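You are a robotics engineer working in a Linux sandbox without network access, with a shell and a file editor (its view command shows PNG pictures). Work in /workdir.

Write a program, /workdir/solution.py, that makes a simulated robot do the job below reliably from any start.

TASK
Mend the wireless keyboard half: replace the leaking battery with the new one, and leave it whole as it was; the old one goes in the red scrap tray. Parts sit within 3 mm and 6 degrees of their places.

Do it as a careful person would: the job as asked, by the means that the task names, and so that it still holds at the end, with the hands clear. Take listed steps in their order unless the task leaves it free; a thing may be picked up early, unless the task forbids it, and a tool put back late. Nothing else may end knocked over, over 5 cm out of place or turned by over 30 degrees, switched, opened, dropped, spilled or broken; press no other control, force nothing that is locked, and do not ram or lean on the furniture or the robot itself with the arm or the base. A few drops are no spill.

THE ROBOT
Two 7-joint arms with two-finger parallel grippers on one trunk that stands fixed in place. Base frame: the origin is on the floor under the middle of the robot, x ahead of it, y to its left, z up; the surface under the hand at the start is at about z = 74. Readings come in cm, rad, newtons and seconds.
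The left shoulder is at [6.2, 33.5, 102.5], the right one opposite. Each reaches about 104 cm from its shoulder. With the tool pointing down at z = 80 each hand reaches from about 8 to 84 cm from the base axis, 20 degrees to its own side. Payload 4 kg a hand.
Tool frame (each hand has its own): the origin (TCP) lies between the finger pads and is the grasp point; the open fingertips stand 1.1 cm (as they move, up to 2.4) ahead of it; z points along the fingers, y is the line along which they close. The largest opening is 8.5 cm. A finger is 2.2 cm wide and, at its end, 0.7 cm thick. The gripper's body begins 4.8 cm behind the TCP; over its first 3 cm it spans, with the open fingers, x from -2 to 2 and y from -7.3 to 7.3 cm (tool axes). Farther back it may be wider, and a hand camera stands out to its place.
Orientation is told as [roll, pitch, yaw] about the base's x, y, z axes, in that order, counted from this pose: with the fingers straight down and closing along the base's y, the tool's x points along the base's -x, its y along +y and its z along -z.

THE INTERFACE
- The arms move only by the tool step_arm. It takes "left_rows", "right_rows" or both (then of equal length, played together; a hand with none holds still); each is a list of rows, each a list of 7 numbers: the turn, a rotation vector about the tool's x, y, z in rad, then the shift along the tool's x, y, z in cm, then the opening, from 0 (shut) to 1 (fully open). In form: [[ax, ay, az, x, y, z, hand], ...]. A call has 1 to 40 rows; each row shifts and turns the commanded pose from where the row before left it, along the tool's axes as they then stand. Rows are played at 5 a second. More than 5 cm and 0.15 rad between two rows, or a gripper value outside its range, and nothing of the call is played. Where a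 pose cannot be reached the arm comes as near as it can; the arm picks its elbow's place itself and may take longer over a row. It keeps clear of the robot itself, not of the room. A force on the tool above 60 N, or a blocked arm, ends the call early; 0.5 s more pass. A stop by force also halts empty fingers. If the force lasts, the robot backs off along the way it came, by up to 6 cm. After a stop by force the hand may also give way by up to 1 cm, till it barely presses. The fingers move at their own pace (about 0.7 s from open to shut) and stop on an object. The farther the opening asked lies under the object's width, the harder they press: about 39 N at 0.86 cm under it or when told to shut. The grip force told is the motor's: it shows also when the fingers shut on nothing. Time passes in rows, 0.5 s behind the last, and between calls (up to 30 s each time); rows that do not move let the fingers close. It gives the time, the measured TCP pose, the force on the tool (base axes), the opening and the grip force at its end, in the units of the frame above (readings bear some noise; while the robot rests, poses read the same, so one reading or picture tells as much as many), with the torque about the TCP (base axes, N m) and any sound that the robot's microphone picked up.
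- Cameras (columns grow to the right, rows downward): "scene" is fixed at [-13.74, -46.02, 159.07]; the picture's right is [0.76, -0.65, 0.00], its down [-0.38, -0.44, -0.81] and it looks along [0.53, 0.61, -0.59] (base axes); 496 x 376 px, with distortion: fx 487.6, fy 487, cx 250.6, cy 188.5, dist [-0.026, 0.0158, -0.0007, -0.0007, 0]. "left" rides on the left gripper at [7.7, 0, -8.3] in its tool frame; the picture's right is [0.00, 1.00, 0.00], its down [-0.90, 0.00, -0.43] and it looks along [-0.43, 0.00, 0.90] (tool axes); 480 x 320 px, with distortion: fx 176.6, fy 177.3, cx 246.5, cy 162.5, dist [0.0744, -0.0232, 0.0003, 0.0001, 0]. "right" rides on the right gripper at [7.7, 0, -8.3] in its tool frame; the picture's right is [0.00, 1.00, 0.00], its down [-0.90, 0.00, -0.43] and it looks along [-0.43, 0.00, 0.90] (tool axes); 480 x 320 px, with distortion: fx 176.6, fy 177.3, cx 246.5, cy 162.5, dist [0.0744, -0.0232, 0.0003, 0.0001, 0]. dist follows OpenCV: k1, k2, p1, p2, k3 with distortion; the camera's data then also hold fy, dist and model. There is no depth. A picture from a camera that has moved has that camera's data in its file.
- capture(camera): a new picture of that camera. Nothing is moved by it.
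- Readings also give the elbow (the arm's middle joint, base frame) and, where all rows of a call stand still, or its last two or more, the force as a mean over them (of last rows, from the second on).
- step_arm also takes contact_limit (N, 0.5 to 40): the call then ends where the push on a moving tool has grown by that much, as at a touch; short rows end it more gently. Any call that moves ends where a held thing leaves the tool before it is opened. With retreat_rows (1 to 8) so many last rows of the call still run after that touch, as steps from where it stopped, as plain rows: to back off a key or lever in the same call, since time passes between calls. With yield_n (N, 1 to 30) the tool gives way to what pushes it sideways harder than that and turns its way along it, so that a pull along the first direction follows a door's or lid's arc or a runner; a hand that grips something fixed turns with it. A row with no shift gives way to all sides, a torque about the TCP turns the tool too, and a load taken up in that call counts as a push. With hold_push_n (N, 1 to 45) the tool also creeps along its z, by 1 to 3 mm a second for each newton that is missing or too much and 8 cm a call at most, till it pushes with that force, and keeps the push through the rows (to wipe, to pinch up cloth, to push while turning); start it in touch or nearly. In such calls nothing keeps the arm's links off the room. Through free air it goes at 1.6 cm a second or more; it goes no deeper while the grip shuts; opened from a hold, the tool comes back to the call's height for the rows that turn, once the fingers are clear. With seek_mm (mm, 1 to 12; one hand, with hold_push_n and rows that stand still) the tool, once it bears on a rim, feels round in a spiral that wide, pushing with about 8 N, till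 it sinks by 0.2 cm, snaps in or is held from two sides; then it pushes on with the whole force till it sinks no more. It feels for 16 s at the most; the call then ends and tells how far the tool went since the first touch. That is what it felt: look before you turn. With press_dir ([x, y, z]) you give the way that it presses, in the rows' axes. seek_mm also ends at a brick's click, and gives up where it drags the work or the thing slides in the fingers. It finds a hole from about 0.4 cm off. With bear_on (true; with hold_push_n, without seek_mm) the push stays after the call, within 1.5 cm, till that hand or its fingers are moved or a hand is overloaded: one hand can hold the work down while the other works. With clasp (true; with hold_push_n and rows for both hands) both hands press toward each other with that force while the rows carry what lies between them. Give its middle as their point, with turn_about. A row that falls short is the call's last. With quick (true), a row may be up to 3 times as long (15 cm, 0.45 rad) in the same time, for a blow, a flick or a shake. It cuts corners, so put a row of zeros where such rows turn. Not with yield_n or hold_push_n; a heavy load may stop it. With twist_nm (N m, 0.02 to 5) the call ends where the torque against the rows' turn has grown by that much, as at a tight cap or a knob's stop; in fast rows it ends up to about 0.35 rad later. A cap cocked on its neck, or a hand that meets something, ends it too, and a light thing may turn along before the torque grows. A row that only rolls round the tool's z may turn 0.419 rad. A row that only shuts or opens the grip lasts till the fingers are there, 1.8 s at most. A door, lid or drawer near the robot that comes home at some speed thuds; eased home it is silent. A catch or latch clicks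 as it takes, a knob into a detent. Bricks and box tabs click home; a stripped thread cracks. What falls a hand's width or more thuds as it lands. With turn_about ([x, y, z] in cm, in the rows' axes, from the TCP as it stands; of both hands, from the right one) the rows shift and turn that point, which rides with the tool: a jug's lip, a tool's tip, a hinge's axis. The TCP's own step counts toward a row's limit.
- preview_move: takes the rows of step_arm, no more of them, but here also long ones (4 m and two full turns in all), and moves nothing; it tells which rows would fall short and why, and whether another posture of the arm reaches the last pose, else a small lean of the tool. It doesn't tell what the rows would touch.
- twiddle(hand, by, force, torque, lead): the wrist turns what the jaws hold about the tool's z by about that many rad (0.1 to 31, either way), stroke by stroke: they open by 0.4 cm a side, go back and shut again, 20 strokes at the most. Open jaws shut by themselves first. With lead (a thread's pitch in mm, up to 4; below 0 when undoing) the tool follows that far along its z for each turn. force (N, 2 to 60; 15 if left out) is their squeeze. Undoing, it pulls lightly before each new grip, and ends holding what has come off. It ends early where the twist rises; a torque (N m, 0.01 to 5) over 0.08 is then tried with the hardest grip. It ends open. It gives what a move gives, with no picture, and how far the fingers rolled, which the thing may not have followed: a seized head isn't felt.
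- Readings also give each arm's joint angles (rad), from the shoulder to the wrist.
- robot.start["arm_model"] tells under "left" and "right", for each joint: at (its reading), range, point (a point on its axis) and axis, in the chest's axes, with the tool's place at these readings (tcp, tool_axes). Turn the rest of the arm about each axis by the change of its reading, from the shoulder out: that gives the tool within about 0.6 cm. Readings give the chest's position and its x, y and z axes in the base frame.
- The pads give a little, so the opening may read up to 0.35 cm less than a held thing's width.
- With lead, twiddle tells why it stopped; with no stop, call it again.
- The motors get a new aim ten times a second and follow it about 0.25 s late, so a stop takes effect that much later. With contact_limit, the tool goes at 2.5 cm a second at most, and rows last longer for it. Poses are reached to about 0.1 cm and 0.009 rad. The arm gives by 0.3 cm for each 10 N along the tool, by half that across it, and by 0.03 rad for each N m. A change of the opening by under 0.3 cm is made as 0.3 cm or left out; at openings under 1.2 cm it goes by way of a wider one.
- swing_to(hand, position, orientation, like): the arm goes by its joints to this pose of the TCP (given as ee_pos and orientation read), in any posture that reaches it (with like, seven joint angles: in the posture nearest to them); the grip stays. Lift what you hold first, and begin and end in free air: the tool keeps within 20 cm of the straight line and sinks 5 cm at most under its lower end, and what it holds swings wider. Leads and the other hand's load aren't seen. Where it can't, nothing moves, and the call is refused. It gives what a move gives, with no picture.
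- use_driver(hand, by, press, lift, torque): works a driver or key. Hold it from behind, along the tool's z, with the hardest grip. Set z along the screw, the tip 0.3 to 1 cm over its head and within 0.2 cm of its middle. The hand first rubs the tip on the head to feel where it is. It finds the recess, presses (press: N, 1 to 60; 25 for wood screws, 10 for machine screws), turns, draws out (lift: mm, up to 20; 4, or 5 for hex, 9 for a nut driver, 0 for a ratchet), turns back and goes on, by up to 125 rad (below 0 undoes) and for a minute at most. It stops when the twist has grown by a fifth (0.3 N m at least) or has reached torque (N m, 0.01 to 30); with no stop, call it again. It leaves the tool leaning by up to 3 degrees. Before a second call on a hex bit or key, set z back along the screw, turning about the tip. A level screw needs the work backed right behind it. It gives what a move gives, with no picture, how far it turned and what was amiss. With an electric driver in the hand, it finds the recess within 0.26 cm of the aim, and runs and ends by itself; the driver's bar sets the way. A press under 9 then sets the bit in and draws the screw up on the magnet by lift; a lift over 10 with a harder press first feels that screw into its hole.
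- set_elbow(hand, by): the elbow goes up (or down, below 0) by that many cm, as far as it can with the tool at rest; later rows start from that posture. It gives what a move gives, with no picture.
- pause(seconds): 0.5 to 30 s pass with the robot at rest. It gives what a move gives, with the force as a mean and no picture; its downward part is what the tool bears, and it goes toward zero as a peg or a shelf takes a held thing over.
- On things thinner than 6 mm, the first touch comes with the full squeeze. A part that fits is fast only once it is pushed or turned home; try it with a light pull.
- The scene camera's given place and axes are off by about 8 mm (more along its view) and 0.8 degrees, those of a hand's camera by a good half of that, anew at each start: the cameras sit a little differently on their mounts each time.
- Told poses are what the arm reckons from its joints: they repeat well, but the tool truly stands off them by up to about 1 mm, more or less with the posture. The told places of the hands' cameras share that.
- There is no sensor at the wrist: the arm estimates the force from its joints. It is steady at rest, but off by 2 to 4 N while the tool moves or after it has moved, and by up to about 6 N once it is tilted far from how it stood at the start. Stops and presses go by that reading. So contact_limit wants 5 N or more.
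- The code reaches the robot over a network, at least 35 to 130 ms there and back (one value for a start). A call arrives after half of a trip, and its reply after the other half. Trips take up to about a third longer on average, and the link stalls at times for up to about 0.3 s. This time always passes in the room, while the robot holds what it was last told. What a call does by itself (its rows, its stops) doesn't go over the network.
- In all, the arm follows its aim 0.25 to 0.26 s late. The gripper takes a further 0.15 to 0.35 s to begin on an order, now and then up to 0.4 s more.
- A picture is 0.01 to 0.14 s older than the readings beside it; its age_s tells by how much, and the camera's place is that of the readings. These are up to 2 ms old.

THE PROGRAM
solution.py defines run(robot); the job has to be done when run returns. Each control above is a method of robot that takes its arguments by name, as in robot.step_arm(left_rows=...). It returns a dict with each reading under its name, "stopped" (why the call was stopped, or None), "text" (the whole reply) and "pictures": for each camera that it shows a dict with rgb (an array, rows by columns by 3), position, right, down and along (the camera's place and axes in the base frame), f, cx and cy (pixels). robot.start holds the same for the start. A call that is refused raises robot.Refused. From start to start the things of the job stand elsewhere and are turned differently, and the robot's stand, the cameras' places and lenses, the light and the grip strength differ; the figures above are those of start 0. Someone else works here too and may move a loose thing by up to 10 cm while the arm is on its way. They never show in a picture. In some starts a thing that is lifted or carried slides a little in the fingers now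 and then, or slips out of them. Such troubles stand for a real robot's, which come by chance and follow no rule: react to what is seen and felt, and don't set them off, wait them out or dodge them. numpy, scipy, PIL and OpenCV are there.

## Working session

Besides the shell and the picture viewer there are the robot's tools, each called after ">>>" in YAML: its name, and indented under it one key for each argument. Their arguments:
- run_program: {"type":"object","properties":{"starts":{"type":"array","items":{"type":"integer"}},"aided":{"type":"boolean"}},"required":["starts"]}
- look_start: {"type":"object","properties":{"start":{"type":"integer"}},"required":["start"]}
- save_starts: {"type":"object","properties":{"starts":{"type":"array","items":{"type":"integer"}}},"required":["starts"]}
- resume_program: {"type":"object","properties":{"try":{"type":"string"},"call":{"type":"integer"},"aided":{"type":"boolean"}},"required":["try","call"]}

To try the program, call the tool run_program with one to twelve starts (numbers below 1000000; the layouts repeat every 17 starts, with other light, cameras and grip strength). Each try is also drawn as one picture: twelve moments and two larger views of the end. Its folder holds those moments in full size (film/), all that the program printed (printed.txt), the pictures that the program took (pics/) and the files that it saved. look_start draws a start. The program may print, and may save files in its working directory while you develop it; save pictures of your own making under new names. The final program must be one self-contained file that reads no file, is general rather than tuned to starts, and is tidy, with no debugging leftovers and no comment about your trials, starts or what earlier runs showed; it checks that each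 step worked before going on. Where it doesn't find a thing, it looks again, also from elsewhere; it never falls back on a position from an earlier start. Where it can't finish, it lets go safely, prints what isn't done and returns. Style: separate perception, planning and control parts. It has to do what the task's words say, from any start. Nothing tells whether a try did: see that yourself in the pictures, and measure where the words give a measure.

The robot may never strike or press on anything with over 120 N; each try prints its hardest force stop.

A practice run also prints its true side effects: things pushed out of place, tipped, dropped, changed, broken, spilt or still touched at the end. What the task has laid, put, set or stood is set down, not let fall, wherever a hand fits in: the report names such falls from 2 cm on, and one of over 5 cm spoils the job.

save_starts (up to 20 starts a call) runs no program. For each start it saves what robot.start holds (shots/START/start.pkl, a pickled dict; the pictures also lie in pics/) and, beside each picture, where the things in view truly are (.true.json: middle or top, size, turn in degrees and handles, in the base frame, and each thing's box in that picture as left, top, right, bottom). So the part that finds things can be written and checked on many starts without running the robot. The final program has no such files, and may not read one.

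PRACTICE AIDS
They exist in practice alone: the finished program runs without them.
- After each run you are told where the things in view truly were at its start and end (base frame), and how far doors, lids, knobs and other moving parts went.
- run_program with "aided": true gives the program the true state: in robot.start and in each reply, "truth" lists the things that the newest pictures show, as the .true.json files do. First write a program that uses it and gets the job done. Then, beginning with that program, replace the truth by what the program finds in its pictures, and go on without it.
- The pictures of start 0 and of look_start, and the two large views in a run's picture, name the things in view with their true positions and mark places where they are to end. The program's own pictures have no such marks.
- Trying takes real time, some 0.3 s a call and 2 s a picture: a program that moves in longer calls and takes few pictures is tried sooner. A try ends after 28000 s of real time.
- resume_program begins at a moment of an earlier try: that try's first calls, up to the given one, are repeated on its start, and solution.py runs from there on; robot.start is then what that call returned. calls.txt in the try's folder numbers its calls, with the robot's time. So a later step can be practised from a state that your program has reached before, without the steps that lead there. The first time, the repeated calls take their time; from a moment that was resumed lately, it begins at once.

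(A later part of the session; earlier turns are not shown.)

```bash
cd /workdir; ls; ls dev dev/src; wc -l dev/src/*; cat dev/build.sh; cat dev/src/10_geometry.py dev/src/20_shapes.py
```

```text
dev
pics
runs
shots
solution.py
start0
dev:
all_left.png
all_right.png
all_scene.png
bare.py
base.py
build.sh
c.py
c1.py
cam.py
data.py
dbg.py
e1.py
e10.py
e2.py
e3.py
e4.py
e5.py
e6.py
e7.py
e8.py
e9.py
ed.py
fit0.py
g1.py
inject.py
k1.py
lay.py
lg.sh
lib.py
loc.py
m.png
m2.png
mos.py
o1.py
o2.py
p.sh
sim.py
src
sum.sh
t1.py
t2.py
t3.py
t4.py
v.py
w.py
wrap.py
zoom.py

dev/src:
10_geometry.py
20_shapes.py
30_perception.py
40_planning.py
50_control.py
60_job.py
  125 dev/src/10_geometry.py
  177 dev/src/20_shapes.py
  446 dev/src/30_perception.py
  310 dev/src/40_planning.py
  117 dev/src/50_control.py
  306 dev/src/60_job.py
 1481 total
#!/bin/bash
cd /workdir; cat dev/src/*.py > solution.py; [ "$1" = final ] || cat dev/wrap.py $2 >> solution.py; python3 -c "import ast;ast.parse(open('solution.py').read())"; wc -l solution.py
"""Replace the leaking battery of a wireless keyboard half.

One arm does the job under its own hand camera: guard off, controller board off,
old battery into the scrap tray, new battery in, board and guard back till they click.

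Parts of this file: geometry, shapes, perception, planning, control, the job.
Lengths are in cm, angles in rad, and a pose is a 4 x 4 matrix.
"""
import functools
import itertools
from dataclasses import dataclass
from typing import NamedTuple

import cv2
import numpy as np
from numpy.linalg import inv, norm
from scipy.optimize import least_squares
from scipy.spatial.transform import Rotation


class Setback(Exception):
    """A step went wrong in a way that another attempt may mend."""


class Unfinished(Exception):
    """The job cannot be carried on."""


# =============================================================================
# Geometry
# =============================================================================

UP = np.array([0.0, 0.0, 1.0])
FINGERS_DOWN = np.diag([-1.0, 1.0, -1.0, 1.0])


def pose(position=(0, 0, 0), turn=(0, 0, 0)):
    """A pose from a position and a rotation vector, or a stack from stacks of them."""
    position, turn = np.broadcast_arrays(position, turn)
    result = np.zeros(position.shape[:-1] + (4, 4))
    result[..., :3, :3] = Rotation.from_rotvec(np.array(turn, float)).as_matrix()
    result[..., :3, 3] = position
    result[..., 3, 3] = 1
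    return result


def yawed(angle):
    return pose(turn=(0, 0, angle))


def raised(place, by):
    return pose((0, 0, by)) @ place


def apply(place, points):
    return np.asarray(points) @ place[:3, :3].T + place[:3, 3]


def offset(origin, place):
    """Shift and rotation vector of one pose in the axes of another, as six numbers."""
    relative = inv(origin) @ place
    return np.r_[relative[:3, 3], Rotation.from_matrix(relative[:3, :3]).as_rotvec()]


def near(first, second, distance, angle):
    apart = offset(first, second)
    return norm(apart[:3]) < distance and norm(apart[3:]) < angle


def wrapped(angle):
    return (angle + np.pi) % (2 * np.pi) - np.pi


def lean_and_yaw(place):
    """Split an orientation into a yaw followed by a lean about a level axis."""
    axis = np.cross(UP, place[:3, 2])
    lean = axis * np.arctan2(norm(axis), place[2, 2]) / max(norm(axis), 1e-9)
    upright = pose(turn=-lean) @ place
    return lean, np.arctan2(upright[1, 0], upright[0, 0])


def block(x0, x1, y0, y1, z0, z1):
    """A box as its lowest and its highest corner."""
    return np.sort([[x0, y0, z0], [x1, y1, z1]], axis=0).astype(np.float32)


def block_points(box, spacing):
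    """A grid of points through a box, corners included."""
    axes = [np.linspace(low, high, 2 + int((high - low) / spacing)) for low, high in box.T]
    return np.stack(np.meshgrid(*axes), axis=-1).reshape(-1, 3)


def block_distance(box, points):
    """Distance of points from a box, below zero inside it."""
    beyond = np.maximum(box[0] - points, points - box[1])
    return norm(np.maximum(beyond, 0), axis=-1) + np.minimum(beyond.max(axis=-1), 0)


class Solid(NamedTuple):
    place: np.ndarray
    boxes: list
    colours: int = 0


def cast(boxes, places, eye, rays):
    """Where rays first meet boxes at each of many places: distance (inf if never), x and y there."""
    back = inv(places).astype(np.float32)
    origin = (back[:, :3, :3] @ eye.astype(np.float32) + back[:, :3, 3])[:, :, None]
    heading = back[:, :3, :3] @ rays.T.astype(np.float32)
    slowness = 1 / np.where(heading == 0, np.float32(1e-9), heading)
    distance = np.full((len(places), len(rays)), np.inf, np.float32)
    for low, high in boxes:
        first, second = (low[:, None] - origin) * slowness, (high[:, None] - origin) * slowness
        enter, leave = np.minimum(first, second).max(axis=1), np.maximum(first, second).min(axis=1)
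        distance = np.where((0 < enter) & (enter < leave) & (enter < distance), enter, distance)
    met = origin[:, :2] + heading[:, :2] * np.minimum(distance, 1e3)[:, None]
    return distance, met[:, 0], met[:, 1]


def first_hit(eye, rays, solids):
    """How far each ray gets among solids, and the colours of what it meets."""
    distances = [np.full(len(rays), 1e3)] + [cast(solid.boxes, solid.place[None], eye, rays)[0][0] for solid in solids]
    return np.min(distances, axis=0), np.array([0] + [solid.colours for solid in solids])[np.argmin(distances, axis=0)]


# =============================================================================
# Shapes: what the things and the hand look like
# =============================================================================
# A thing's origin is the middle of its foot. Its y points to the battery's red
# end, the board's chip and the keyboard's red mark.

MAT, ORANGE, RED, BLUE, PURPLE, GREEN, YELLOW, LIGHT, DARK = (1 << bit for bit in range(9))

# Kinds of edge: a colour step, a thin stripe, and steps that count only on a side
# that is turned away from the camera or toward it.
STEP, STRIPE, FAR, NEAR = range(4)

# Weights of red, green and blue that make a feature brighter than what lies round it.
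PALE, BLACK = (1, 0, 0), (-0.6, -0.3, -0.1)
ORANGE_TINT, RED_TINT, BLUE_TINT, PURPLE_TINT = (1, -0.3, -0.7), (1, -0.7, -0.3), (-0.3, -0.7, 1), (0.4, -1, 0.6)


class Patch(NamedTuple):
    """An area of a thing as seen from above; later patches cover earlier ones."""
    area: tuple
    colours: int
    tolerated: int
    least_share: float
    weight: float = 1.0


@dataclass(frozen=True, eq=False)
class Shape:
    name: str
    size: tuple
    boxes: list
    patches: list            # the body first
    cues: tuple              # numbers of the patches at whose colours a search for it begins
    edges: np.ndarray        # rows of point, outward direction, tint and kind
    seat: float = 0.0        # height of its foot when it sits in the keyboard
    grip: float = 0.0        # height of the fingertips over its foot when it is held
    symmetry: int = 1
    clicks: bool = False


def outline(x0, x1, y0, y1, z, tint, kind=STEP, sides="WESN", spacing=0.2, trim=0.2):
    """Edge samples along the sides of a rectangle (W, E at x0, x1; S, N at y0, y1)."""
    def along(low, high):
        count = max(1, round((high - low - 2 * trim) / spacing))
        return low + trim + (np.arange(count) + 0.5) / count * (high - low - 2 * trim)

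    samples = {"W": [(x0, y, z, -1, 0) for y in along(y0, y1)],
               "E": [(x1, y, z, 1, 0) for y in along(y0, y1)],
               "S": [(x, y0, z, 0, -1) for x in along(x0, x1)],
               "N": [(x, y1, z, 0, 1) for x in along(x0, x1)]}
    return [(*sample, 0, *tint, kind) for side in sides for sample in samples[side]]


def stripe(half_length, y, z, tint):
    """Edge samples of a thin stripe across a thing, and of its two ends."""
    return (outline(-half_length, half_length, y, y, z, tint, STRIPE, "N")
            + outline(-half_length, half_length, y, y, z, tint, STEP, "WE"))


def dot(x, y, z, radius, tint):
    ways = [(np.cos(angle), np.sin(angle)) for angle in np.arange(10) * np.pi / 5]
    return [(x + radius * dx, y + radius * dy, z, dx, dy, 0, *tint, STEP) for dx, dy in ways]


def battery_edges(tint):
    return np.vstack([outline(-1.5, 1.5, 1.3, 2.2, 1.1, RED_TINT),
                      outline(-1.5, 1.5, -2.2, 1.3, 1.1, tint, FAR, "WES"),
                      outline(-1.5, 1.5, -2.2, 1.3, 1.1, PALE, NEAR, "WES"),
                      outline(-1.5, 1.5, -2.2, 2.2, 0.12, tint, NEAR, spacing=0.6)])


SEAT_X = 5.6
SLOT_PITCH = 0.7
TRAY_FLOOR = 0.4
TRAY_HALF_WIDTH = 4.1

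KEYBOARD = Shape(
    "keyboard", (17.6, 10.4, 3.1),
    boxes=[block(-8.8, 8.8, -5.2, 5.2, 0, 1.7), block(-8, 1.35, -2.4, 4.2, 1.7, 3.1),
           block(-4.2, 1.35, -4.3, -2.4, 1.7, 3.1),
           block(4.25, 6.95, -3.3, -2.7, 1.7, 3), block(4.25, 6.95, 2.7, 3.3, 1.7, 3)],
    patches=[Patch((-9, 9, -6, 6), LIGHT, DARK | GREEN | YELLOW | ORANGE, 0.45),
             Patch((-4.3, 1.4, -4.4, -2.3), GREEN, LIGHT | DARK | MAT, 0.05, 2),
             Patch((3.7, 7.5, -3.5, 3.5), DARK | ORANGE | PURPLE | BLUE | RED | YELLOW, LIGHT, 0.2, 2)],
    cues=(1, 0),
    edges=np.vstack([outline(-8.81, 8.81, -5.21, 5.21, 1.7, PALE, spacing=0.4, trim=0.9)]
                    + [dot(x, y, 1.71, 0.2, BLACK) for x in (-8.3, 8.3) for y in (-4.7, 4.7)]))

GUARD = Shape(
    "guard", (4.6, 7.8, 2.8),
    boxes=[block(-2.3, 2.3, -3.9, 3.9, 0, 2.8)],
    patches=[Patch((-3, 3, -4, 4), ORANGE, RED, 0.7)],
    cues=(0,),
    edges=np.vstack([outline(-2.27, 2.27, -3.88, 3.88, 2.8, ORANGE_TINT, FAR, spacing=0.3, trim=0.5),
                     outline(-2.27, 2.27, -3.88, 3.88, 0.1, ORANGE_TINT, NEAR, spacing=0.6, trim=0.5)]
                    + [stripe(1.4, SLOT_PITCH * slot, 2.83, BLACK) for slot in range(-3, 4)]),
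    seat=1.7, grip=0.95, symmetry=2, clicks=True)

BOARD = Shape(
    "controller board", (3.0, 6.6, 1.35),
    boxes=[block(-1.5, 1.5, -3.3, 3.3, 0.74, 0.9), block(-1.4, 1.4, -2.2, 0.8, 0.9, 1.35),
           block(-0.7, 0.7, 1.1, 2.5, 0.9, 1.07)],
    patches=[Patch((-2, 2, -4, 0), PURPLE, LIGHT | BLUE, 0.25, 3),
             Patch((-2, 2, 0, 4), PURPLE, LIGHT | BLUE | DARK, 0.15, 3),
             Patch((-2, 2, -2.21, 0.81), DARK, LIGHT | PURPLE, 0.0),
             Patch((-0.71, 0.71, 1.09, 2.51), LIGHT | DARK, 0, 0.4, 2)],
    cues=(1, 0),
    edges=np.vstack([outline(-1.5, 1.5, -3.29, -2.2, 0.9, PURPLE_TINT, STEP, "WES"),
                     outline(-1.5, 1.5, 0.8, 3.29, 0.9, PURPLE_TINT, STEP, "WEN"),
                     outline(-0.7, 0.7, 1.15, 2.5, 1.1, PALE, spacing=0.15),
                     stripe(1.0, -2.9, 0.92, PALE), stripe(1.0, 2.9, 0.92, PALE)]),
    seat=2.6, grip=0.33, clicks=True)

RED_BAND = Patch((-1.49, 1.49, 1.3, 2.19), RED, PURPLE | DARK | LIGHT, 0.3, 2)

NEW_BATTERY = Shape(
    "new battery", (3.0, 4.4, 1.1),
    boxes=[block(-1.5, 1.5, -2.2, 2.2, 0, 1.1)],
    patches=[Patch((-2, 2, -3, 3), BLUE, LIGHT, 0.35), RED_BAND,
             Patch((-0.9, 1.1, -0.5, 0.5), BLUE | LIGHT | DARK, 0, 0.7)],
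    cues=(0,),
    edges=battery_edges(BLUE_TINT),
    seat=1.7, grip=0.38)

OLD_BATTERY = Shape(
    "leaking battery", (3.0, 4.4, 1.1),
    boxes=NEW_BATTERY.boxes,
    patches=[Patch((-2, 2, -3, 3), LIGHT | DARK | ORANGE | YELLOW, 0, 0.4), RED_BAND,
             Patch((-1.3, 1.3, -2.1, 0.3), ORANGE | YELLOW, LIGHT | DARK, 0.08, 2)],
    cues=(2, 1),
    edges=battery_edges(RED_TINT),
    seat=1.7, grip=0.38)

TRAY = Shape(
    "scrap tray", (9.0, 9.0, 2.4),
    boxes=[block(-4.5, 4.5, -4.5, 4.5, 0, TRAY_FLOOR)]
    + [block(side * TRAY_HALF_WIDTH, side * 4.5, -4.5, 4.5, 0, 2.4) for side in (-1, 1)]
    + [block(-4.5, 4.5, side * TRAY_HALF_WIDTH, side * 4.5, 0, 2.4) for side in (-1, 1)],
    patches=[Patch((-5, 5, -5, 5), RED, DARK | LIGHT, 0.55)],
    cues=(0,),
    edges=np.vstack([outline(-4.5, 4.5, -4.5, 4.5, z, RED_TINT, kind, spacing=0.5, trim=1.0)
                     for z, kind in ((2.4, FAR), (0.1, NEAR))]),
    symmetry=4)

PARTS = (GUARD, BOARD, OLD_BATTERY, NEW_BATTERY)

FULL_OPENING = 8.5
PAD_HALF_WIDTH = 1.1


def fingertip(width):
    """How far the fingertips stand ahead of the TCP at this opening."""
    return np.sqrt(5.75 ** 2 - (width / 2 - 0.55) ** 2) - 3.3


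def finger_boxes(width):
    """Fingertips, pads and linkage in the tool's axes."""
    tip, inner, pad = fingertip(width), width / 2, PAD_HALF_WIDTH
    return [box for side in (-1, 1) for box in (
        block(-pad, pad, side * inner, side * (inner + 0.7), tip - 0.6, tip),
        block(-pad, pad, side * inner, side * (inner + 1.4), tip - 3.75, tip - 0.6),
        block(-0.8, 0.8, side * inner, side * (inner + 2.2), tip - 3.75, tip - 2.4),
        block(-2, 2, side * (inner - 0.3), side * (inner + 3.2), -4.8, tip - 3.6),
        block(-2, 2, side * inner, side * (6.2 + 0.15 * width), -9, -3),
        block(-3.7, 3.7, 0, side * 3.7, -9, -6))]


@functools.lru_cache(maxsize=64)
def hand_points(width, spacing):
    """Points through fingers, hand camera, the housings behind it and the wrist, in the tool's axes."""
    wrist = [block(0, 9.8, -1.4, 1.4, -11.4, -7.8), block(0, 8.1, -4.5, 4.5, -17, -13.5),
             block(-5.4, 0, -1.7, 1.7, -12, -8.5), block(-3.5, 3.5, -3.5, 3.5, -26, -9),
             block(-5.5, 5.5, -5.5, 5.5, -35, -24)]
    return np.vstack([block_points(box, spacing) for box in finger_boxes(width)]
                     + [block_points(box, 3 * spacing) for box in wrist])
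```

```bash
cd /workdir; cat dev/src/30_perception.py
```

```text
# =============================================================================
# Perception
# =============================================================================

TOLD_LEVEL = 74.0        # the table's height as the robot's description gives it
LEAFLET_SLOPE = 0.72     # the leaflets lean back by this much for each cm of height
CELL_WIDTH = 52.0        # from the wall to the yellow line
LEAST_SUPPORT = 0.17    # share of its edges that a thing has to show where it is not expected
RANGE_ERROR = 0.15       # of a part's distance from the hand camera

# Colour, lowest and highest hue, least saturation.
HUES = ((RED, 335, 370, 0.28), (ORANGE, 10, 38, 0.25), (YELLOW, 38, 75, 0.25), (GREEN, 95, 158, 0.1),
        (MAT, 158, 205, 0.15), (BLUE, 208, 245, 0.28), (PURPLE, 248, 310, 0.2))

# For each kind of edge, its filter across the edge, in half pixels from the inside out.
SHARP = (0, 0, 0, 0, 0.4, 0.6, 0, -0.6, -0.4, 0, 0, 0, 0)
EDGE_FILTERS = np.array([SHARP, (0, 0, 0, -0.5, 0, 0.25, 0.5, 0.25, 0, -0.5, 0, 0, 0), SHARP, SHARP])

# How far a pose may be off: shifts along and turns about the thing's own axes.
LYING = np.array([1, 1, 1e-3, 1e-4, 1e-4, 0.3])
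STANDING = np.array([1, 1, 0.7, 0.012, 0.012, 0.2])
HELD = np.array([1, 1, 0.5, 0.03, 0.03, 0.05])
ANYHOW = np.array([1, 1, 1.2, 0.2, 0.2, 0.3])


def white_balance(rgb):
    """Gains that make the palest fifth of a picture grey."""
    pixels = cv2.blur(rgb, (5, 5)).reshape(-1, 3).astype(float)
    pixels = pixels[pixels.max(axis=1) < 245]
    paleness = pixels.min(axis=1)
    white = np.median(pixels[paleness >= np.percentile(paleness, 80)], axis=0)
    return (white.mean() / white).astype(np.float32)


class Picture:
    """One picture with its camera's geometry and a colour class for each pixel."""

    def __init__(self, data, gains, mount=np.eye(4), hand=None):
        self.told = pose(data["position"])
        self.told[:3, :3] = Rotation.from_matrix(np.transpose([data["right"], data["down"], data["along"]])).as_matrix()
        self.mount = mount   # the camera's true pose in the axes of its told one
        self.hand = [] if hand is None else [hand]
        self.lens = np.array([[data["f"], 0, data["cx"]], [0, data.get("fy", data["f"]), data["cy"]], [0, 0, 1]])
        self.distortion = np.array(data.get("dist", np.zeros(5)), float)
        rgb = cv2.GaussianBlur(np.float32(data["rgb"]), (0, 0), 0.6) * gains
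        self.rgb = rgb / np.float32(np.percentile(rgb.max(axis=2), 70))
        hue, saturation, value = cv2.split(cv2.cvtColor(self.rgb, cv2.COLOR_RGB2HSV))
        self.colours = np.where(value < 0.55, DARK, LIGHT)
        for colour, low, high, least in HUES:
            self.colours[((hue - low) % 360 < high - low) & (saturation > least) & (saturation * value > 0.08)] = colour
        self.extent = np.array(value.shape[::-1])

    @property
    def camera(self):
        return self.told @ self.mount

    @property
    def eye(self):
        return self.camera[:3, 3]

    def project(self, points):
        local = apply(inv(self.camera), points)
        x, y = np.moveaxis(local[..., :2] / np.maximum(local[..., 2:], 1e-2), -1, 0)
        k1, k2, p1, p2, k3 = self.distortion
        r2 = np.minimum(x * x + y * y, 3.5)
        radial = 1 + r2 * (k1 + r2 * (k2 + r2 * k3)) + np.clip(2 * p1 * y + 2 * p2 * x, -0.1, 0.1)
        return np.stack([x * radial + p2 * r2, y * radial + p1 * r2], axis=-1) @ self.lens[:2, :2] + self.lens[:2, 2]

    def rays(self, pixels):
        flat = cv2.undistortPoints(np.array(pixels, float).reshape(-1, 1, 2), self.lens, self.distortion)[:, 0]
        rays = np.c_[flat, np.ones(len(flat))] @ self.camera[:3, :3].T
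        return rays / norm(rays, axis=1, keepdims=True)

    def shows(self, pixels, border=0):
        return ((pixels >= border) & (pixels <= self.extent - 1 - border)).all(axis=-1)

    def colours_at(self, pixels):
        """The colour class of each pixel, 0 outside the picture."""
        column, row = np.moveaxis(np.clip(np.rint(pixels), 0, self.extent - 1).astype(int), -1, 0)
        return self.colours[row, column] * self.shows(pixels)


class Bench:
    """The mat with the wall at its left end and the leaflets leaning at its back.

    Its frame lies in the front corner at the wall: x runs to the back, y into the wall.
    """
    PITCH = 0.4

    def __init__(self, pictures, level):
        self.level = level
        self.grid = np.stack(np.meshgrid(np.arange(5, 125, self.PITCH), np.arange(-95, 95, self.PITCH), [level],
                                         indexing="ij"), axis=-1)[:, :, 0]
        self.seen = np.zeros(self.grid.shape[:2], int)
        for picture in pictures:
            self.add(picture)
        mat = self.grid[self.seen & MAT > 0]
        if len(mat) * self.PITCH ** 2 < 400:
            raise Setback("the mat is not in view")
        turn = yawed(max(np.radians(np.arange(-75, 75, 0.5)), key=lambda angle: self._straightness(mat, angle)))
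        local = apply(inv(turn), mat)
        self.frame = turn @ pose((np.percentile(local[:, 0], 0.2), np.percentile(local[:, 1], 99.8), level))
        local = apply(inv(self.frame), mat)
        lanes = [local[abs(local[:, 1] + share * CELL_WIDTH) < 0.5, 0] for share in np.linspace(0.25, 0.8, 29)]
        self.depth = np.percentile([lane.max(initial=0) for lane in lanes], 65)
        if self.depth < KEYBOARD.size[0]:
            raise Setback("too little of the mat is in view")

    @staticmethod
    def _straightness(mat, angle):
        """How much of the mat lines the front and the left edge if the bench is turned so."""
        x, y, _ = apply(yawed(-angle), mat).T
        front, left = np.percentile(x, 0.1), np.percentile(y, 99.9)
        return (front > 12) * (np.sum(x < front + 1.5) + np.sum(y > left - 1.5))

    def add(self, picture):
        """Note where this picture shows the mat or the yellow line on it."""
        colours = picture.colours_at(picture.project(self.grid)) & (MAT | YELLOW)
        self.seen |= colours * cv2.morphologyEx(np.uint8(colours > 0), cv2.MORPH_OPEN, np.ones((3, 3)))

    @property
    def bare(self):
        return cv2.morphologyEx(np.uint8(self.seen > 0), cv2.MORPH_CLOSE, np.ones((3, 3))) > 0

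    def cells(self, points):
        """Indices into the grid of the cells under these points."""
        cell = np.rint((points[..., :2] - self.grid[0, 0, :2]) / self.PITCH).astype(int)
        return tuple(np.moveaxis(np.clip(cell, 0, np.array(self.seen.shape) - 1), -1, 0))

    def holds(self, points):
        """Whether points lie over the mat and in front of wall and leaflets, give or take a camera's error."""
        x, y, _ = np.moveaxis(apply(inv(self.frame), points), -1, 0)
        return np.all((x > -4) & (y > -CELL_WIDTH - 25) & (self.room(points) > -2))

    def room(self, points):
        """Distance of points from the wall and the leaflets."""
        x, y, z = np.moveaxis(apply(inv(self.frame), points), -1, 0)
        return np.minimum(-y, (self.depth + LEAFLET_SLOPE * z - x) / np.hypot(1, LEAFLET_SLOPE))

    def over(self, along, height):
        """A point over the middle line of the mat; along is 0 at the wall, 1 at the yellow line."""
        return apply(self.frame, (self.depth / 2, -along * CELL_WIDTH, height))


class Window:
    """A grid of pixels round a point, against which poses of a shape are scored by colour."""

    def __init__(self, picture, shape, centre, radius, solids):
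        self.shape, self.eye = shape, picture.eye
        rim = [(radius * np.cos(angle), radius * np.sin(angle), z)
               for angle in np.arange(12) * np.pi / 6 for z in (0, shape.size[2])]
        rim = np.clip(picture.project(centre + rim), -0.3 * picture.extent, 1.3 * picture.extent)
        axes = np.linspace(rim.min(axis=0), rim.max(axis=0), 44).T
        pixels = np.rint(np.stack(np.meshgrid(*axes), axis=-1).reshape(-1, 2))
        self.rays = picture.rays(pixels)
        sight, background = first_hit(self.eye, self.rays, solids + picture.hand)
        self.sight = sight * picture.shows(pixels)
        colours = picture.colours_at(pixels)
        self.right = np.array([colours & patch.colours > 0 for patch in shape.patches])
        self.wrong = np.array([colours & (patch.colours | patch.tolerated) == 0 for patch in shape.patches])
        weights = np.outer([patch.weight for patch in shape.patches], np.where(colours & background, 0.05, 1))
        self.gain = np.where(self.right, weights, np.where(self.wrong, -1, -0.2))

    def _paint(self, places):
        """The patch that each pixel's ray would meet (-1 for none), and whether nothing hides it."""
        distance, x, y = cast(self.shape.boxes, places, self.eye, self.rays)
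        met = np.full(distance.shape, -1)
        for number, patch in enumerate(self.shape.patches):
            x0, x1, y0, y1 = patch.area
            met[(x0 <= x) & (x <= x1) & (y0 <= y) & (y <= y1) & np.isfinite(distance)] = number
        return met, distance < self.sight + 0.15

    def scores(self, places):
        met, visible = self._paint(places)
        return (self.gain[met, np.arange(len(self.rays))] * visible).sum(axis=1)

    def verdict(self, place, strict=False):
        """Whether the colours bear a pose out, or None if it is hidden.

        Glare may wash colours out, so unless the test is strict, one cue is enough.
        """
        (met,), (visible,) = self._paint(place[None])
        covered = met == np.arange(len(self.right))[:, None]
        full, shown, right, wrong = ((covered & mask).sum(axis=1)
                                     for mask in (True, visible, visible & self.right, visible & self.wrong))
        least = np.array([patch.least_share for patch in self.shape.patches])
        if shown.sum() < max(30, (0.6 if strict else 0.4) * full.sum()):
            return None
        plain, borne_out = shown > 15, right >= least * shown
        agrees = borne_out[plain].all() if strict else True
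        return bool(agrees and (plain & borne_out)[list(self.shape.cues)].any() and wrong.sum() < 0.22 * shown.sum())

    def climb(self, places, freedom, scales):
        """Evolve poses toward the best score. Height varies along the line of sight."""
        random = np.random.default_rng(0)
        height = places[0, 2, 3]
        for scale in scales:
            best = places[np.argsort(-self.scores(places), kind="stable")[:8]]
            parents = np.repeat(best, 10, axis=0)
            change = random.normal(size=(len(parents), 6)) * np.where(freedom > 0.025, freedom, 0) * scale
            children = parents @ pose(change[:, :3] * (1, 1, 0), change[:, 3:] * (2, 2, 1))
            sight = self.eye - children[:, :3, 3]
            children[:, :3, 3] += sight / sight[:, 2:] * change[:, 2:3]
            plausible = (abs(children[:, 2, 3] - height) < 2.3 * freedom[2] + 0.1) & (children[:, 2, 2] > 0.6)
            places = np.concatenate([best, children[plausible]])
        return places[np.argmax(self.scores(places))]


def match_edges(picture, edges, place, radius):
    """Seek each edge sample along its normal: the pixels found, the normals and their trust."""
    points, outward = apply(place, edges[:, :3]), edges[:, 3:6] @ place[:3, :3].T
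    pixels = picture.project(points)
    along = picture.project(points + 0.05 * np.cross(place[:3, 2], outward)) - pixels
    along /= norm(along, axis=1, keepdims=True) + 1e-12
    normal = np.c_[-along[:, 1], along[:, 0]]
    steps = np.arange(-radius - 3.5, radius + 3.6, 0.5)
    profile = 0
    for aside in (-0.8, 0, 0.8):
        probes = np.float32((pixels + aside * along)[:, None] + steps[:, None] * normal[:, None])
        colours = cv2.remap(picture.rgb, probes, None, cv2.INTER_CUBIC, borderMode=cv2.BORDER_REPLICATE)
        profile = profile + (colours * edges[:, None, 6:9]).sum(axis=2) / 3
    windows = np.lib.stride_tricks.sliding_window_view(profile, EDGE_FILTERS.shape[1], axis=1)
    response = np.einsum("nsk,nk->ns", windows, EDGE_FILTERS[edges[:, 9].astype(int)])
    before, at, after, steps = response[:, :-2], response[:, 1:-1], response[:, 2:], steps[7:-7]
    merit = at * (at >= before) * (at >= after) * np.exp(-(steps / radius) ** 2)
    best = np.arange(len(edges)), merit.argmax(axis=1)
    bend = np.minimum(before[best] - 2 * at[best] + after[best], -1e-9)
    shift = steps[best[1]] + np.clip(0.25 * (before[best] - after[best]) / bend, -0.25, 0.25)
    return pixels + shift[:, None] * normal, normal, (merit[best] > 0.015) * np.minimum(at[best] / 0.12, 1)


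def fit_edges(picture, shape, place, expected, freedom, solids):
    """Refine a pose to a fraction of a pixel; freedom tells how far it may be from the expected one.

    Returns the pose and how many edge samples bear it out.
    """
    points = apply(place, shape.edges[:, :3] + (0, 0, 0.06))
    outward = shape.edges[:, 3:6] @ place[:3, :3].T
    sight = points - picture.eye
    usable = shape.edges[:, 9] != np.where((sight * outward).sum(axis=1) > 0, NEAR, FAR)
    usable &= picture.shows(picture.project(points), border=5)
    solids = solids + picture.hand + [Solid(place, shape.boxes)]
    for side in (-0.15 * (shape.edges[:, 9:] != NEAR), 0.15):
        rays = sight + side * outward
        length = norm(rays, axis=1)
        usable &= first_hit(picture.eye, rays / length[:, None], solids)[0] > length - 0.15
    edges = shape.edges[usable]
    if len(edges) < 8:
        return place, 0
    nudges = pose(1e-3 * np.eye(6)[:, :3], 1e-3 * np.eye(6)[:, 3:])
    for radius in (6, 4, 2, 1.5) if shape is KEYBOARD else (3, 2, 1.5):
        found, normal, trust = match_edges(picture, edges, place, radius)

        def misses(candidate):
            apart = ((picture.project(apply(candidate, edges[:, :3])) - found) * normal).sum(axis=1)
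            return np.r_[apart, 0.4 * offset(expected, candidate) / freedom]

        for _ in range(4):
            miss = misses(place)
            slope = np.array([misses(place @ nudge) - miss for nudge in nudges]).T / 1e-3
            weight = np.r_[trust / (1 + (miss[:-6] / (0.25 * radius)) ** 2), np.ones(6)]
            change = -np.linalg.solve(slope.T @ (slope * weight[:, None]), slope.T @ (miss * weight))
            place = place @ pose(change[:3], change[3:])
    return place, weight[:-6].sum()


def follow(picture, shape, expected, freedom, solids, strict=False):
    """Fit a thing near where it is expected: its pose, and the support for that (0 if hidden or refuted)."""
    window = Window(picture, shape, expected[:3, 3], norm(shape.size[:2]) / 2 + 0.8, solids)
    if window.verdict(expected) is None:
        return expected, 0
    rough = window.climb(expected[None], freedom, (0.5, 0.35, 0.25, 0.15, 0.1, 0.06))
    starts = [rough, expected] + [rough @ pose((0, slot * SLOT_PITCH, 0)) for slot in (-1, 1) if shape is GUARD]
    fits = [fit_edges(picture, shape, start, expected, freedom, solids) for start in starts]
    fits = [(place, support) for place, support in fits if window.verdict(place, strict)]
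    return max(fits, key=lambda fit: fit[1] * max(window.scores(fit[0][None])[0], 1), default=(expected, 0))


def follow_held(picture, part, expected, gripped, closing_axis, solids):
    """The pose of a part in the fingers, or None; gripped is its pose if it has not stirred in them.

    A picture tells a small part's direction far better than its distance, so the distance is
    weighed against what a grip allows: the pads centre the part, and it may sag between them.
    """
    place, support = follow(picture, part, expected, HELD, solids)
    if not support:
        return None
    sight = part.size[2] * UP - apply(inv(place), picture.eye)
    sight /= norm(sight)
    stiffness = (RANGE_ERROR / np.array([0.05, 0.05, 0.4])) ** 2 * (np.arange(3) != closing_axis)
    return place @ pose(sight * (stiffness * offset(place, gripped)[:3] @ sight) / (stiffness @ sight ** 2 + 1))


def cue_points(picture, shape, colours, bench, supports):
    """Points on the bench or on supports under the largest blobs of these colours that could belong to the thing."""
    found = []
    mask = cv2.morphologyEx(np.uint8(picture.colours & colours > 0), cv2.MORPH_OPEN, np.ones((2, 2)))
    _, _, stats, centres = cv2.connectedComponentsWithStats(mask)
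    for blob in np.flatnonzero(stats[1:, cv2.CC_STAT_AREA] >= 10) + 1:
        ray = picture.rays(centres[blob])[0]
        steepness = max(-ray[2], 0.05)
        depth = min(picture.eye[2] - bench.level, steepness * first_hit(picture.eye, ray[None], supports)[0][0])
        distance = (depth - 0.8 * shape.size[2]) / steepness
        point = picture.eye + np.r_[distance * ray[:2], -depth]
        area = stats[blob, cv2.CC_STAT_AREA] * (distance / picture.lens[0, 0]) ** 2 * (ray @ picture.camera[:3, 2]) ** 3
        if bench.holds(point) and 0.005 < area / (shape.size[0] * shape.size[1]) < 2.5:
            found.append((area, point))
    return [point for _, point in sorted(found, key=lambda entry: -entry[0])[:5]]


def search(picture, shape, bench, freedom, solids):
    """Seek a thing anywhere on the bench: its pose, or None."""
    random = np.random.default_rng(0)
    half = np.array(shape.size) / 2
    best, best_support = None, LEAST_SUPPORT * np.sum(shape.edges[:, 9] != NEAR)
    for patch in (shape.patches[number] for number in shape.cues):
        low, high = np.clip(block(*patch.area, 0, 0), -half, half)
        for point in cue_points(picture, shape, patch.colours, bench, solids if freedom is ANYHOW else []):
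            window = Window(picture, shape, point, 1.7 * norm(half[:2]), solids)
            guesses = (pose(point, random.uniform(-np.pi, np.pi, (400, 1)) * UP)
                       @ pose(-low - random.uniform(0.15, 0.85, (400, 3)) * (high - low)))
            rough = window.climb(guesses, LYING, (1, 1, 0.7, 0.7, 0.5))
            for quarter in range(4 // shape.symmetry):
                turned = window.climb((rough @ yawed(quarter * np.pi / 2))[None], freedom, (0.7, 0.5, 0.3, 0.2))
                if window.verdict(turned):
                    place, support = follow(picture, shape, turned, freedom, solids, strict=True)
                    if support > best_support and bench.holds(apply(place, block_points(shape.boxes[0], np.inf))):
                        best, best_support = place, support
    return best


def calibrate(pictures, sightings):
    """Find the camera's true mount from the keyboard's apparent poses in several pictures.

    Returns the mount and the keyboard's pose, which also gives the height of the table.
    """
    if len(pictures) < 3:
        raise Setback("the keyboard was seen too seldom")
    relative = [inv(picture.camera) @ sighting for picture, sighting in zip(pictures, sightings)]

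    def unpack(x):
        return pose(x[:3], x[3:6]), sightings[0] @ pose(x[6:9], x[9:])

    def scatter(x):
        mount, keyboard = unpack(x)
        return np.array([offset(keyboard, picture.told @ mount @ seen) for picture, seen in zip(pictures, relative)])

    def misses(x):
        keyboard = unpack(x)[1]
        return np.r_[(scatter(x) / (0.03, 0.03, 0.06, 0.006, 0.006, 0.002)).ravel(), x[:3] / 0.8, x[3:6] / 0.015,
                     keyboard[:2, 2] / 0.003, (keyboard[2, 3] - TOLD_LEVEL) / 0.15]

    solution = least_squares(misses, np.zeros(12)).x
    if norm(scatter(solution)[:, :3], axis=1).max() > 0.3:
        raise Setback("the views of the keyboard do not agree")
    return unpack(solution)


class World:
    """What is known of the bench and of where the things are."""

    def __init__(self, bench):
        self.bench = bench
        self.places = {}
        self.hosts = {part: KEYBOARD for part in (GUARD, BOARD, OLD_BATTERY)}   # what a part is lodged in
        self.tumbled = set()     # parts that may lie askew or on other things

    def solids(self, *without):
        return [Solid(place, shape.boxes, shape.patches[0].colours | DARK)
                for shape, place in self.places.items() if shape not in without]

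    def gap(self, points, part):
        """Distance of points from the table and from all things but this part."""
        gaps = [block_distance(box, apply(inv(place), points)) for place, boxes, _ in self.solids(part) for box in boxes]
        return np.min(gaps + [points[..., 2] - self.bench.level], axis=0)

    def seat(self, part):
        return self.places[KEYBOARD] @ pose((SEAT_X, 0, part.seat))

    def lodgers(self, host):
        return [part for part in self.hosts if self.hosts[part] is host]

    def record(self, shape, place):
        """Note a pose (of a symmetric thing's equal ones, that nearest to its last); lodged parts go along."""
        last = self.places.get(shape, place)
        twins = [place @ yawed(2 * np.pi * turn / shape.symmetry) for turn in range(shape.symmetry)]
        place = self.places[shape] = min(twins, key=lambda twin: norm(offset(last, twin)[3:]))
        for part in self.lodgers(shape):
            self.places[part] = self.seat(part) if shape is KEYBOARD else place @ inv(last) @ self.places[part]

    def levelled(self, place):
        return pose((*place[:2, 3], self.bench.level), lean_and_yaw(place)[1] * UP)

    def lies_in(self, part, host):
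        """Whether a part lies on its seat in the keyboard, in the tray, or (with no host) on the mat."""
        place = self.places[part]
        if host is KEYBOARD:
            return near(self.seat(part), place, 0.5 if part.clicks else 0.2, 0.07)
        if host is TRAY:
            corners = apply(inv(self.places[TRAY]) @ place, block_points(part.boxes[0], np.inf))
            return abs(corners[:, :2]).max() < TRAY_HALF_WIDTH + 0.3 and corners[:, 2].max() < TRAY.size[2] - 0.4
        return place[2, 3] < self.bench.level + 0.2

    def settled(self, picture, part, place):
        """Slide a tumbled part's pose along the line of sight till it rests on something."""
        lean, top = lean_and_yaw(place)[0], apply(place, part.size[2] * UP)
        flat = norm(lean) < 0.12
        if flat:
            place = pose(top, -lean) @ pose(-top) @ place
        x, y = np.array(part.size[:2]) / 2 - 0.2
        foot = apply(place, np.array(outline(-x, x, -y, y, 0, PALE, trim=0))[:, :3])
        shifts = np.arange(-4, 4, 0.04)[:, None] * (top - picture.eye) / norm(top - picture.eye)
        gaps = self.gap(foot + shifts[:, None], part).min(axis=1)
        place = pose(min(shifts[1:][(gaps[:-1] > 0) & (gaps[1:] <= 0)], key=norm, default=np.zeros(3))) @ place
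        return follow(picture, part, place, LYING, self.solids(part))[0] if flat else place

    def locate(self, picture, shape):
        """Find a thing in a picture, where it was or anywhere else, and note its pose."""
        freedom = ANYHOW if shape in self.tumbled else STANDING if shape is KEYBOARD else LYING
        place = None
        if shape in self.places:
            expected = self.levelled(self.places[shape]) if shape is KEYBOARD else self.places[shape]
            fitted, support = follow(picture, shape, expected, freedom, self.solids(shape))
            if support and shape in self.tumbled:
                fitted = self.settled(picture, shape, fitted)
            if support and near(expected, fitted, 0.7, 0.3):
                place = fitted
        if place is None:
            place = search(picture, shape, self.bench, freedom, self.solids(shape, *self.lodgers(shape)))
            if place is None:
                return False
            if shape in self.tumbled:
                place = self.settled(picture, shape, place)
        self.record(shape, place)
        return True

    def review(self, picture, *without):
        """Seek again whatever this picture shows to be gone from its place."""
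        self.bench.add(picture)
        for shape in [shape for shape in self.places if shape not in (*without, *self.hosts)]:
            place = self.places[shape]
            window = Window(picture, shape, place[:3, 3], norm(shape.size[:2]) / 2, self.solids(shape))
            if window.verdict(place) is False:
                self.locate(picture, shape)
```

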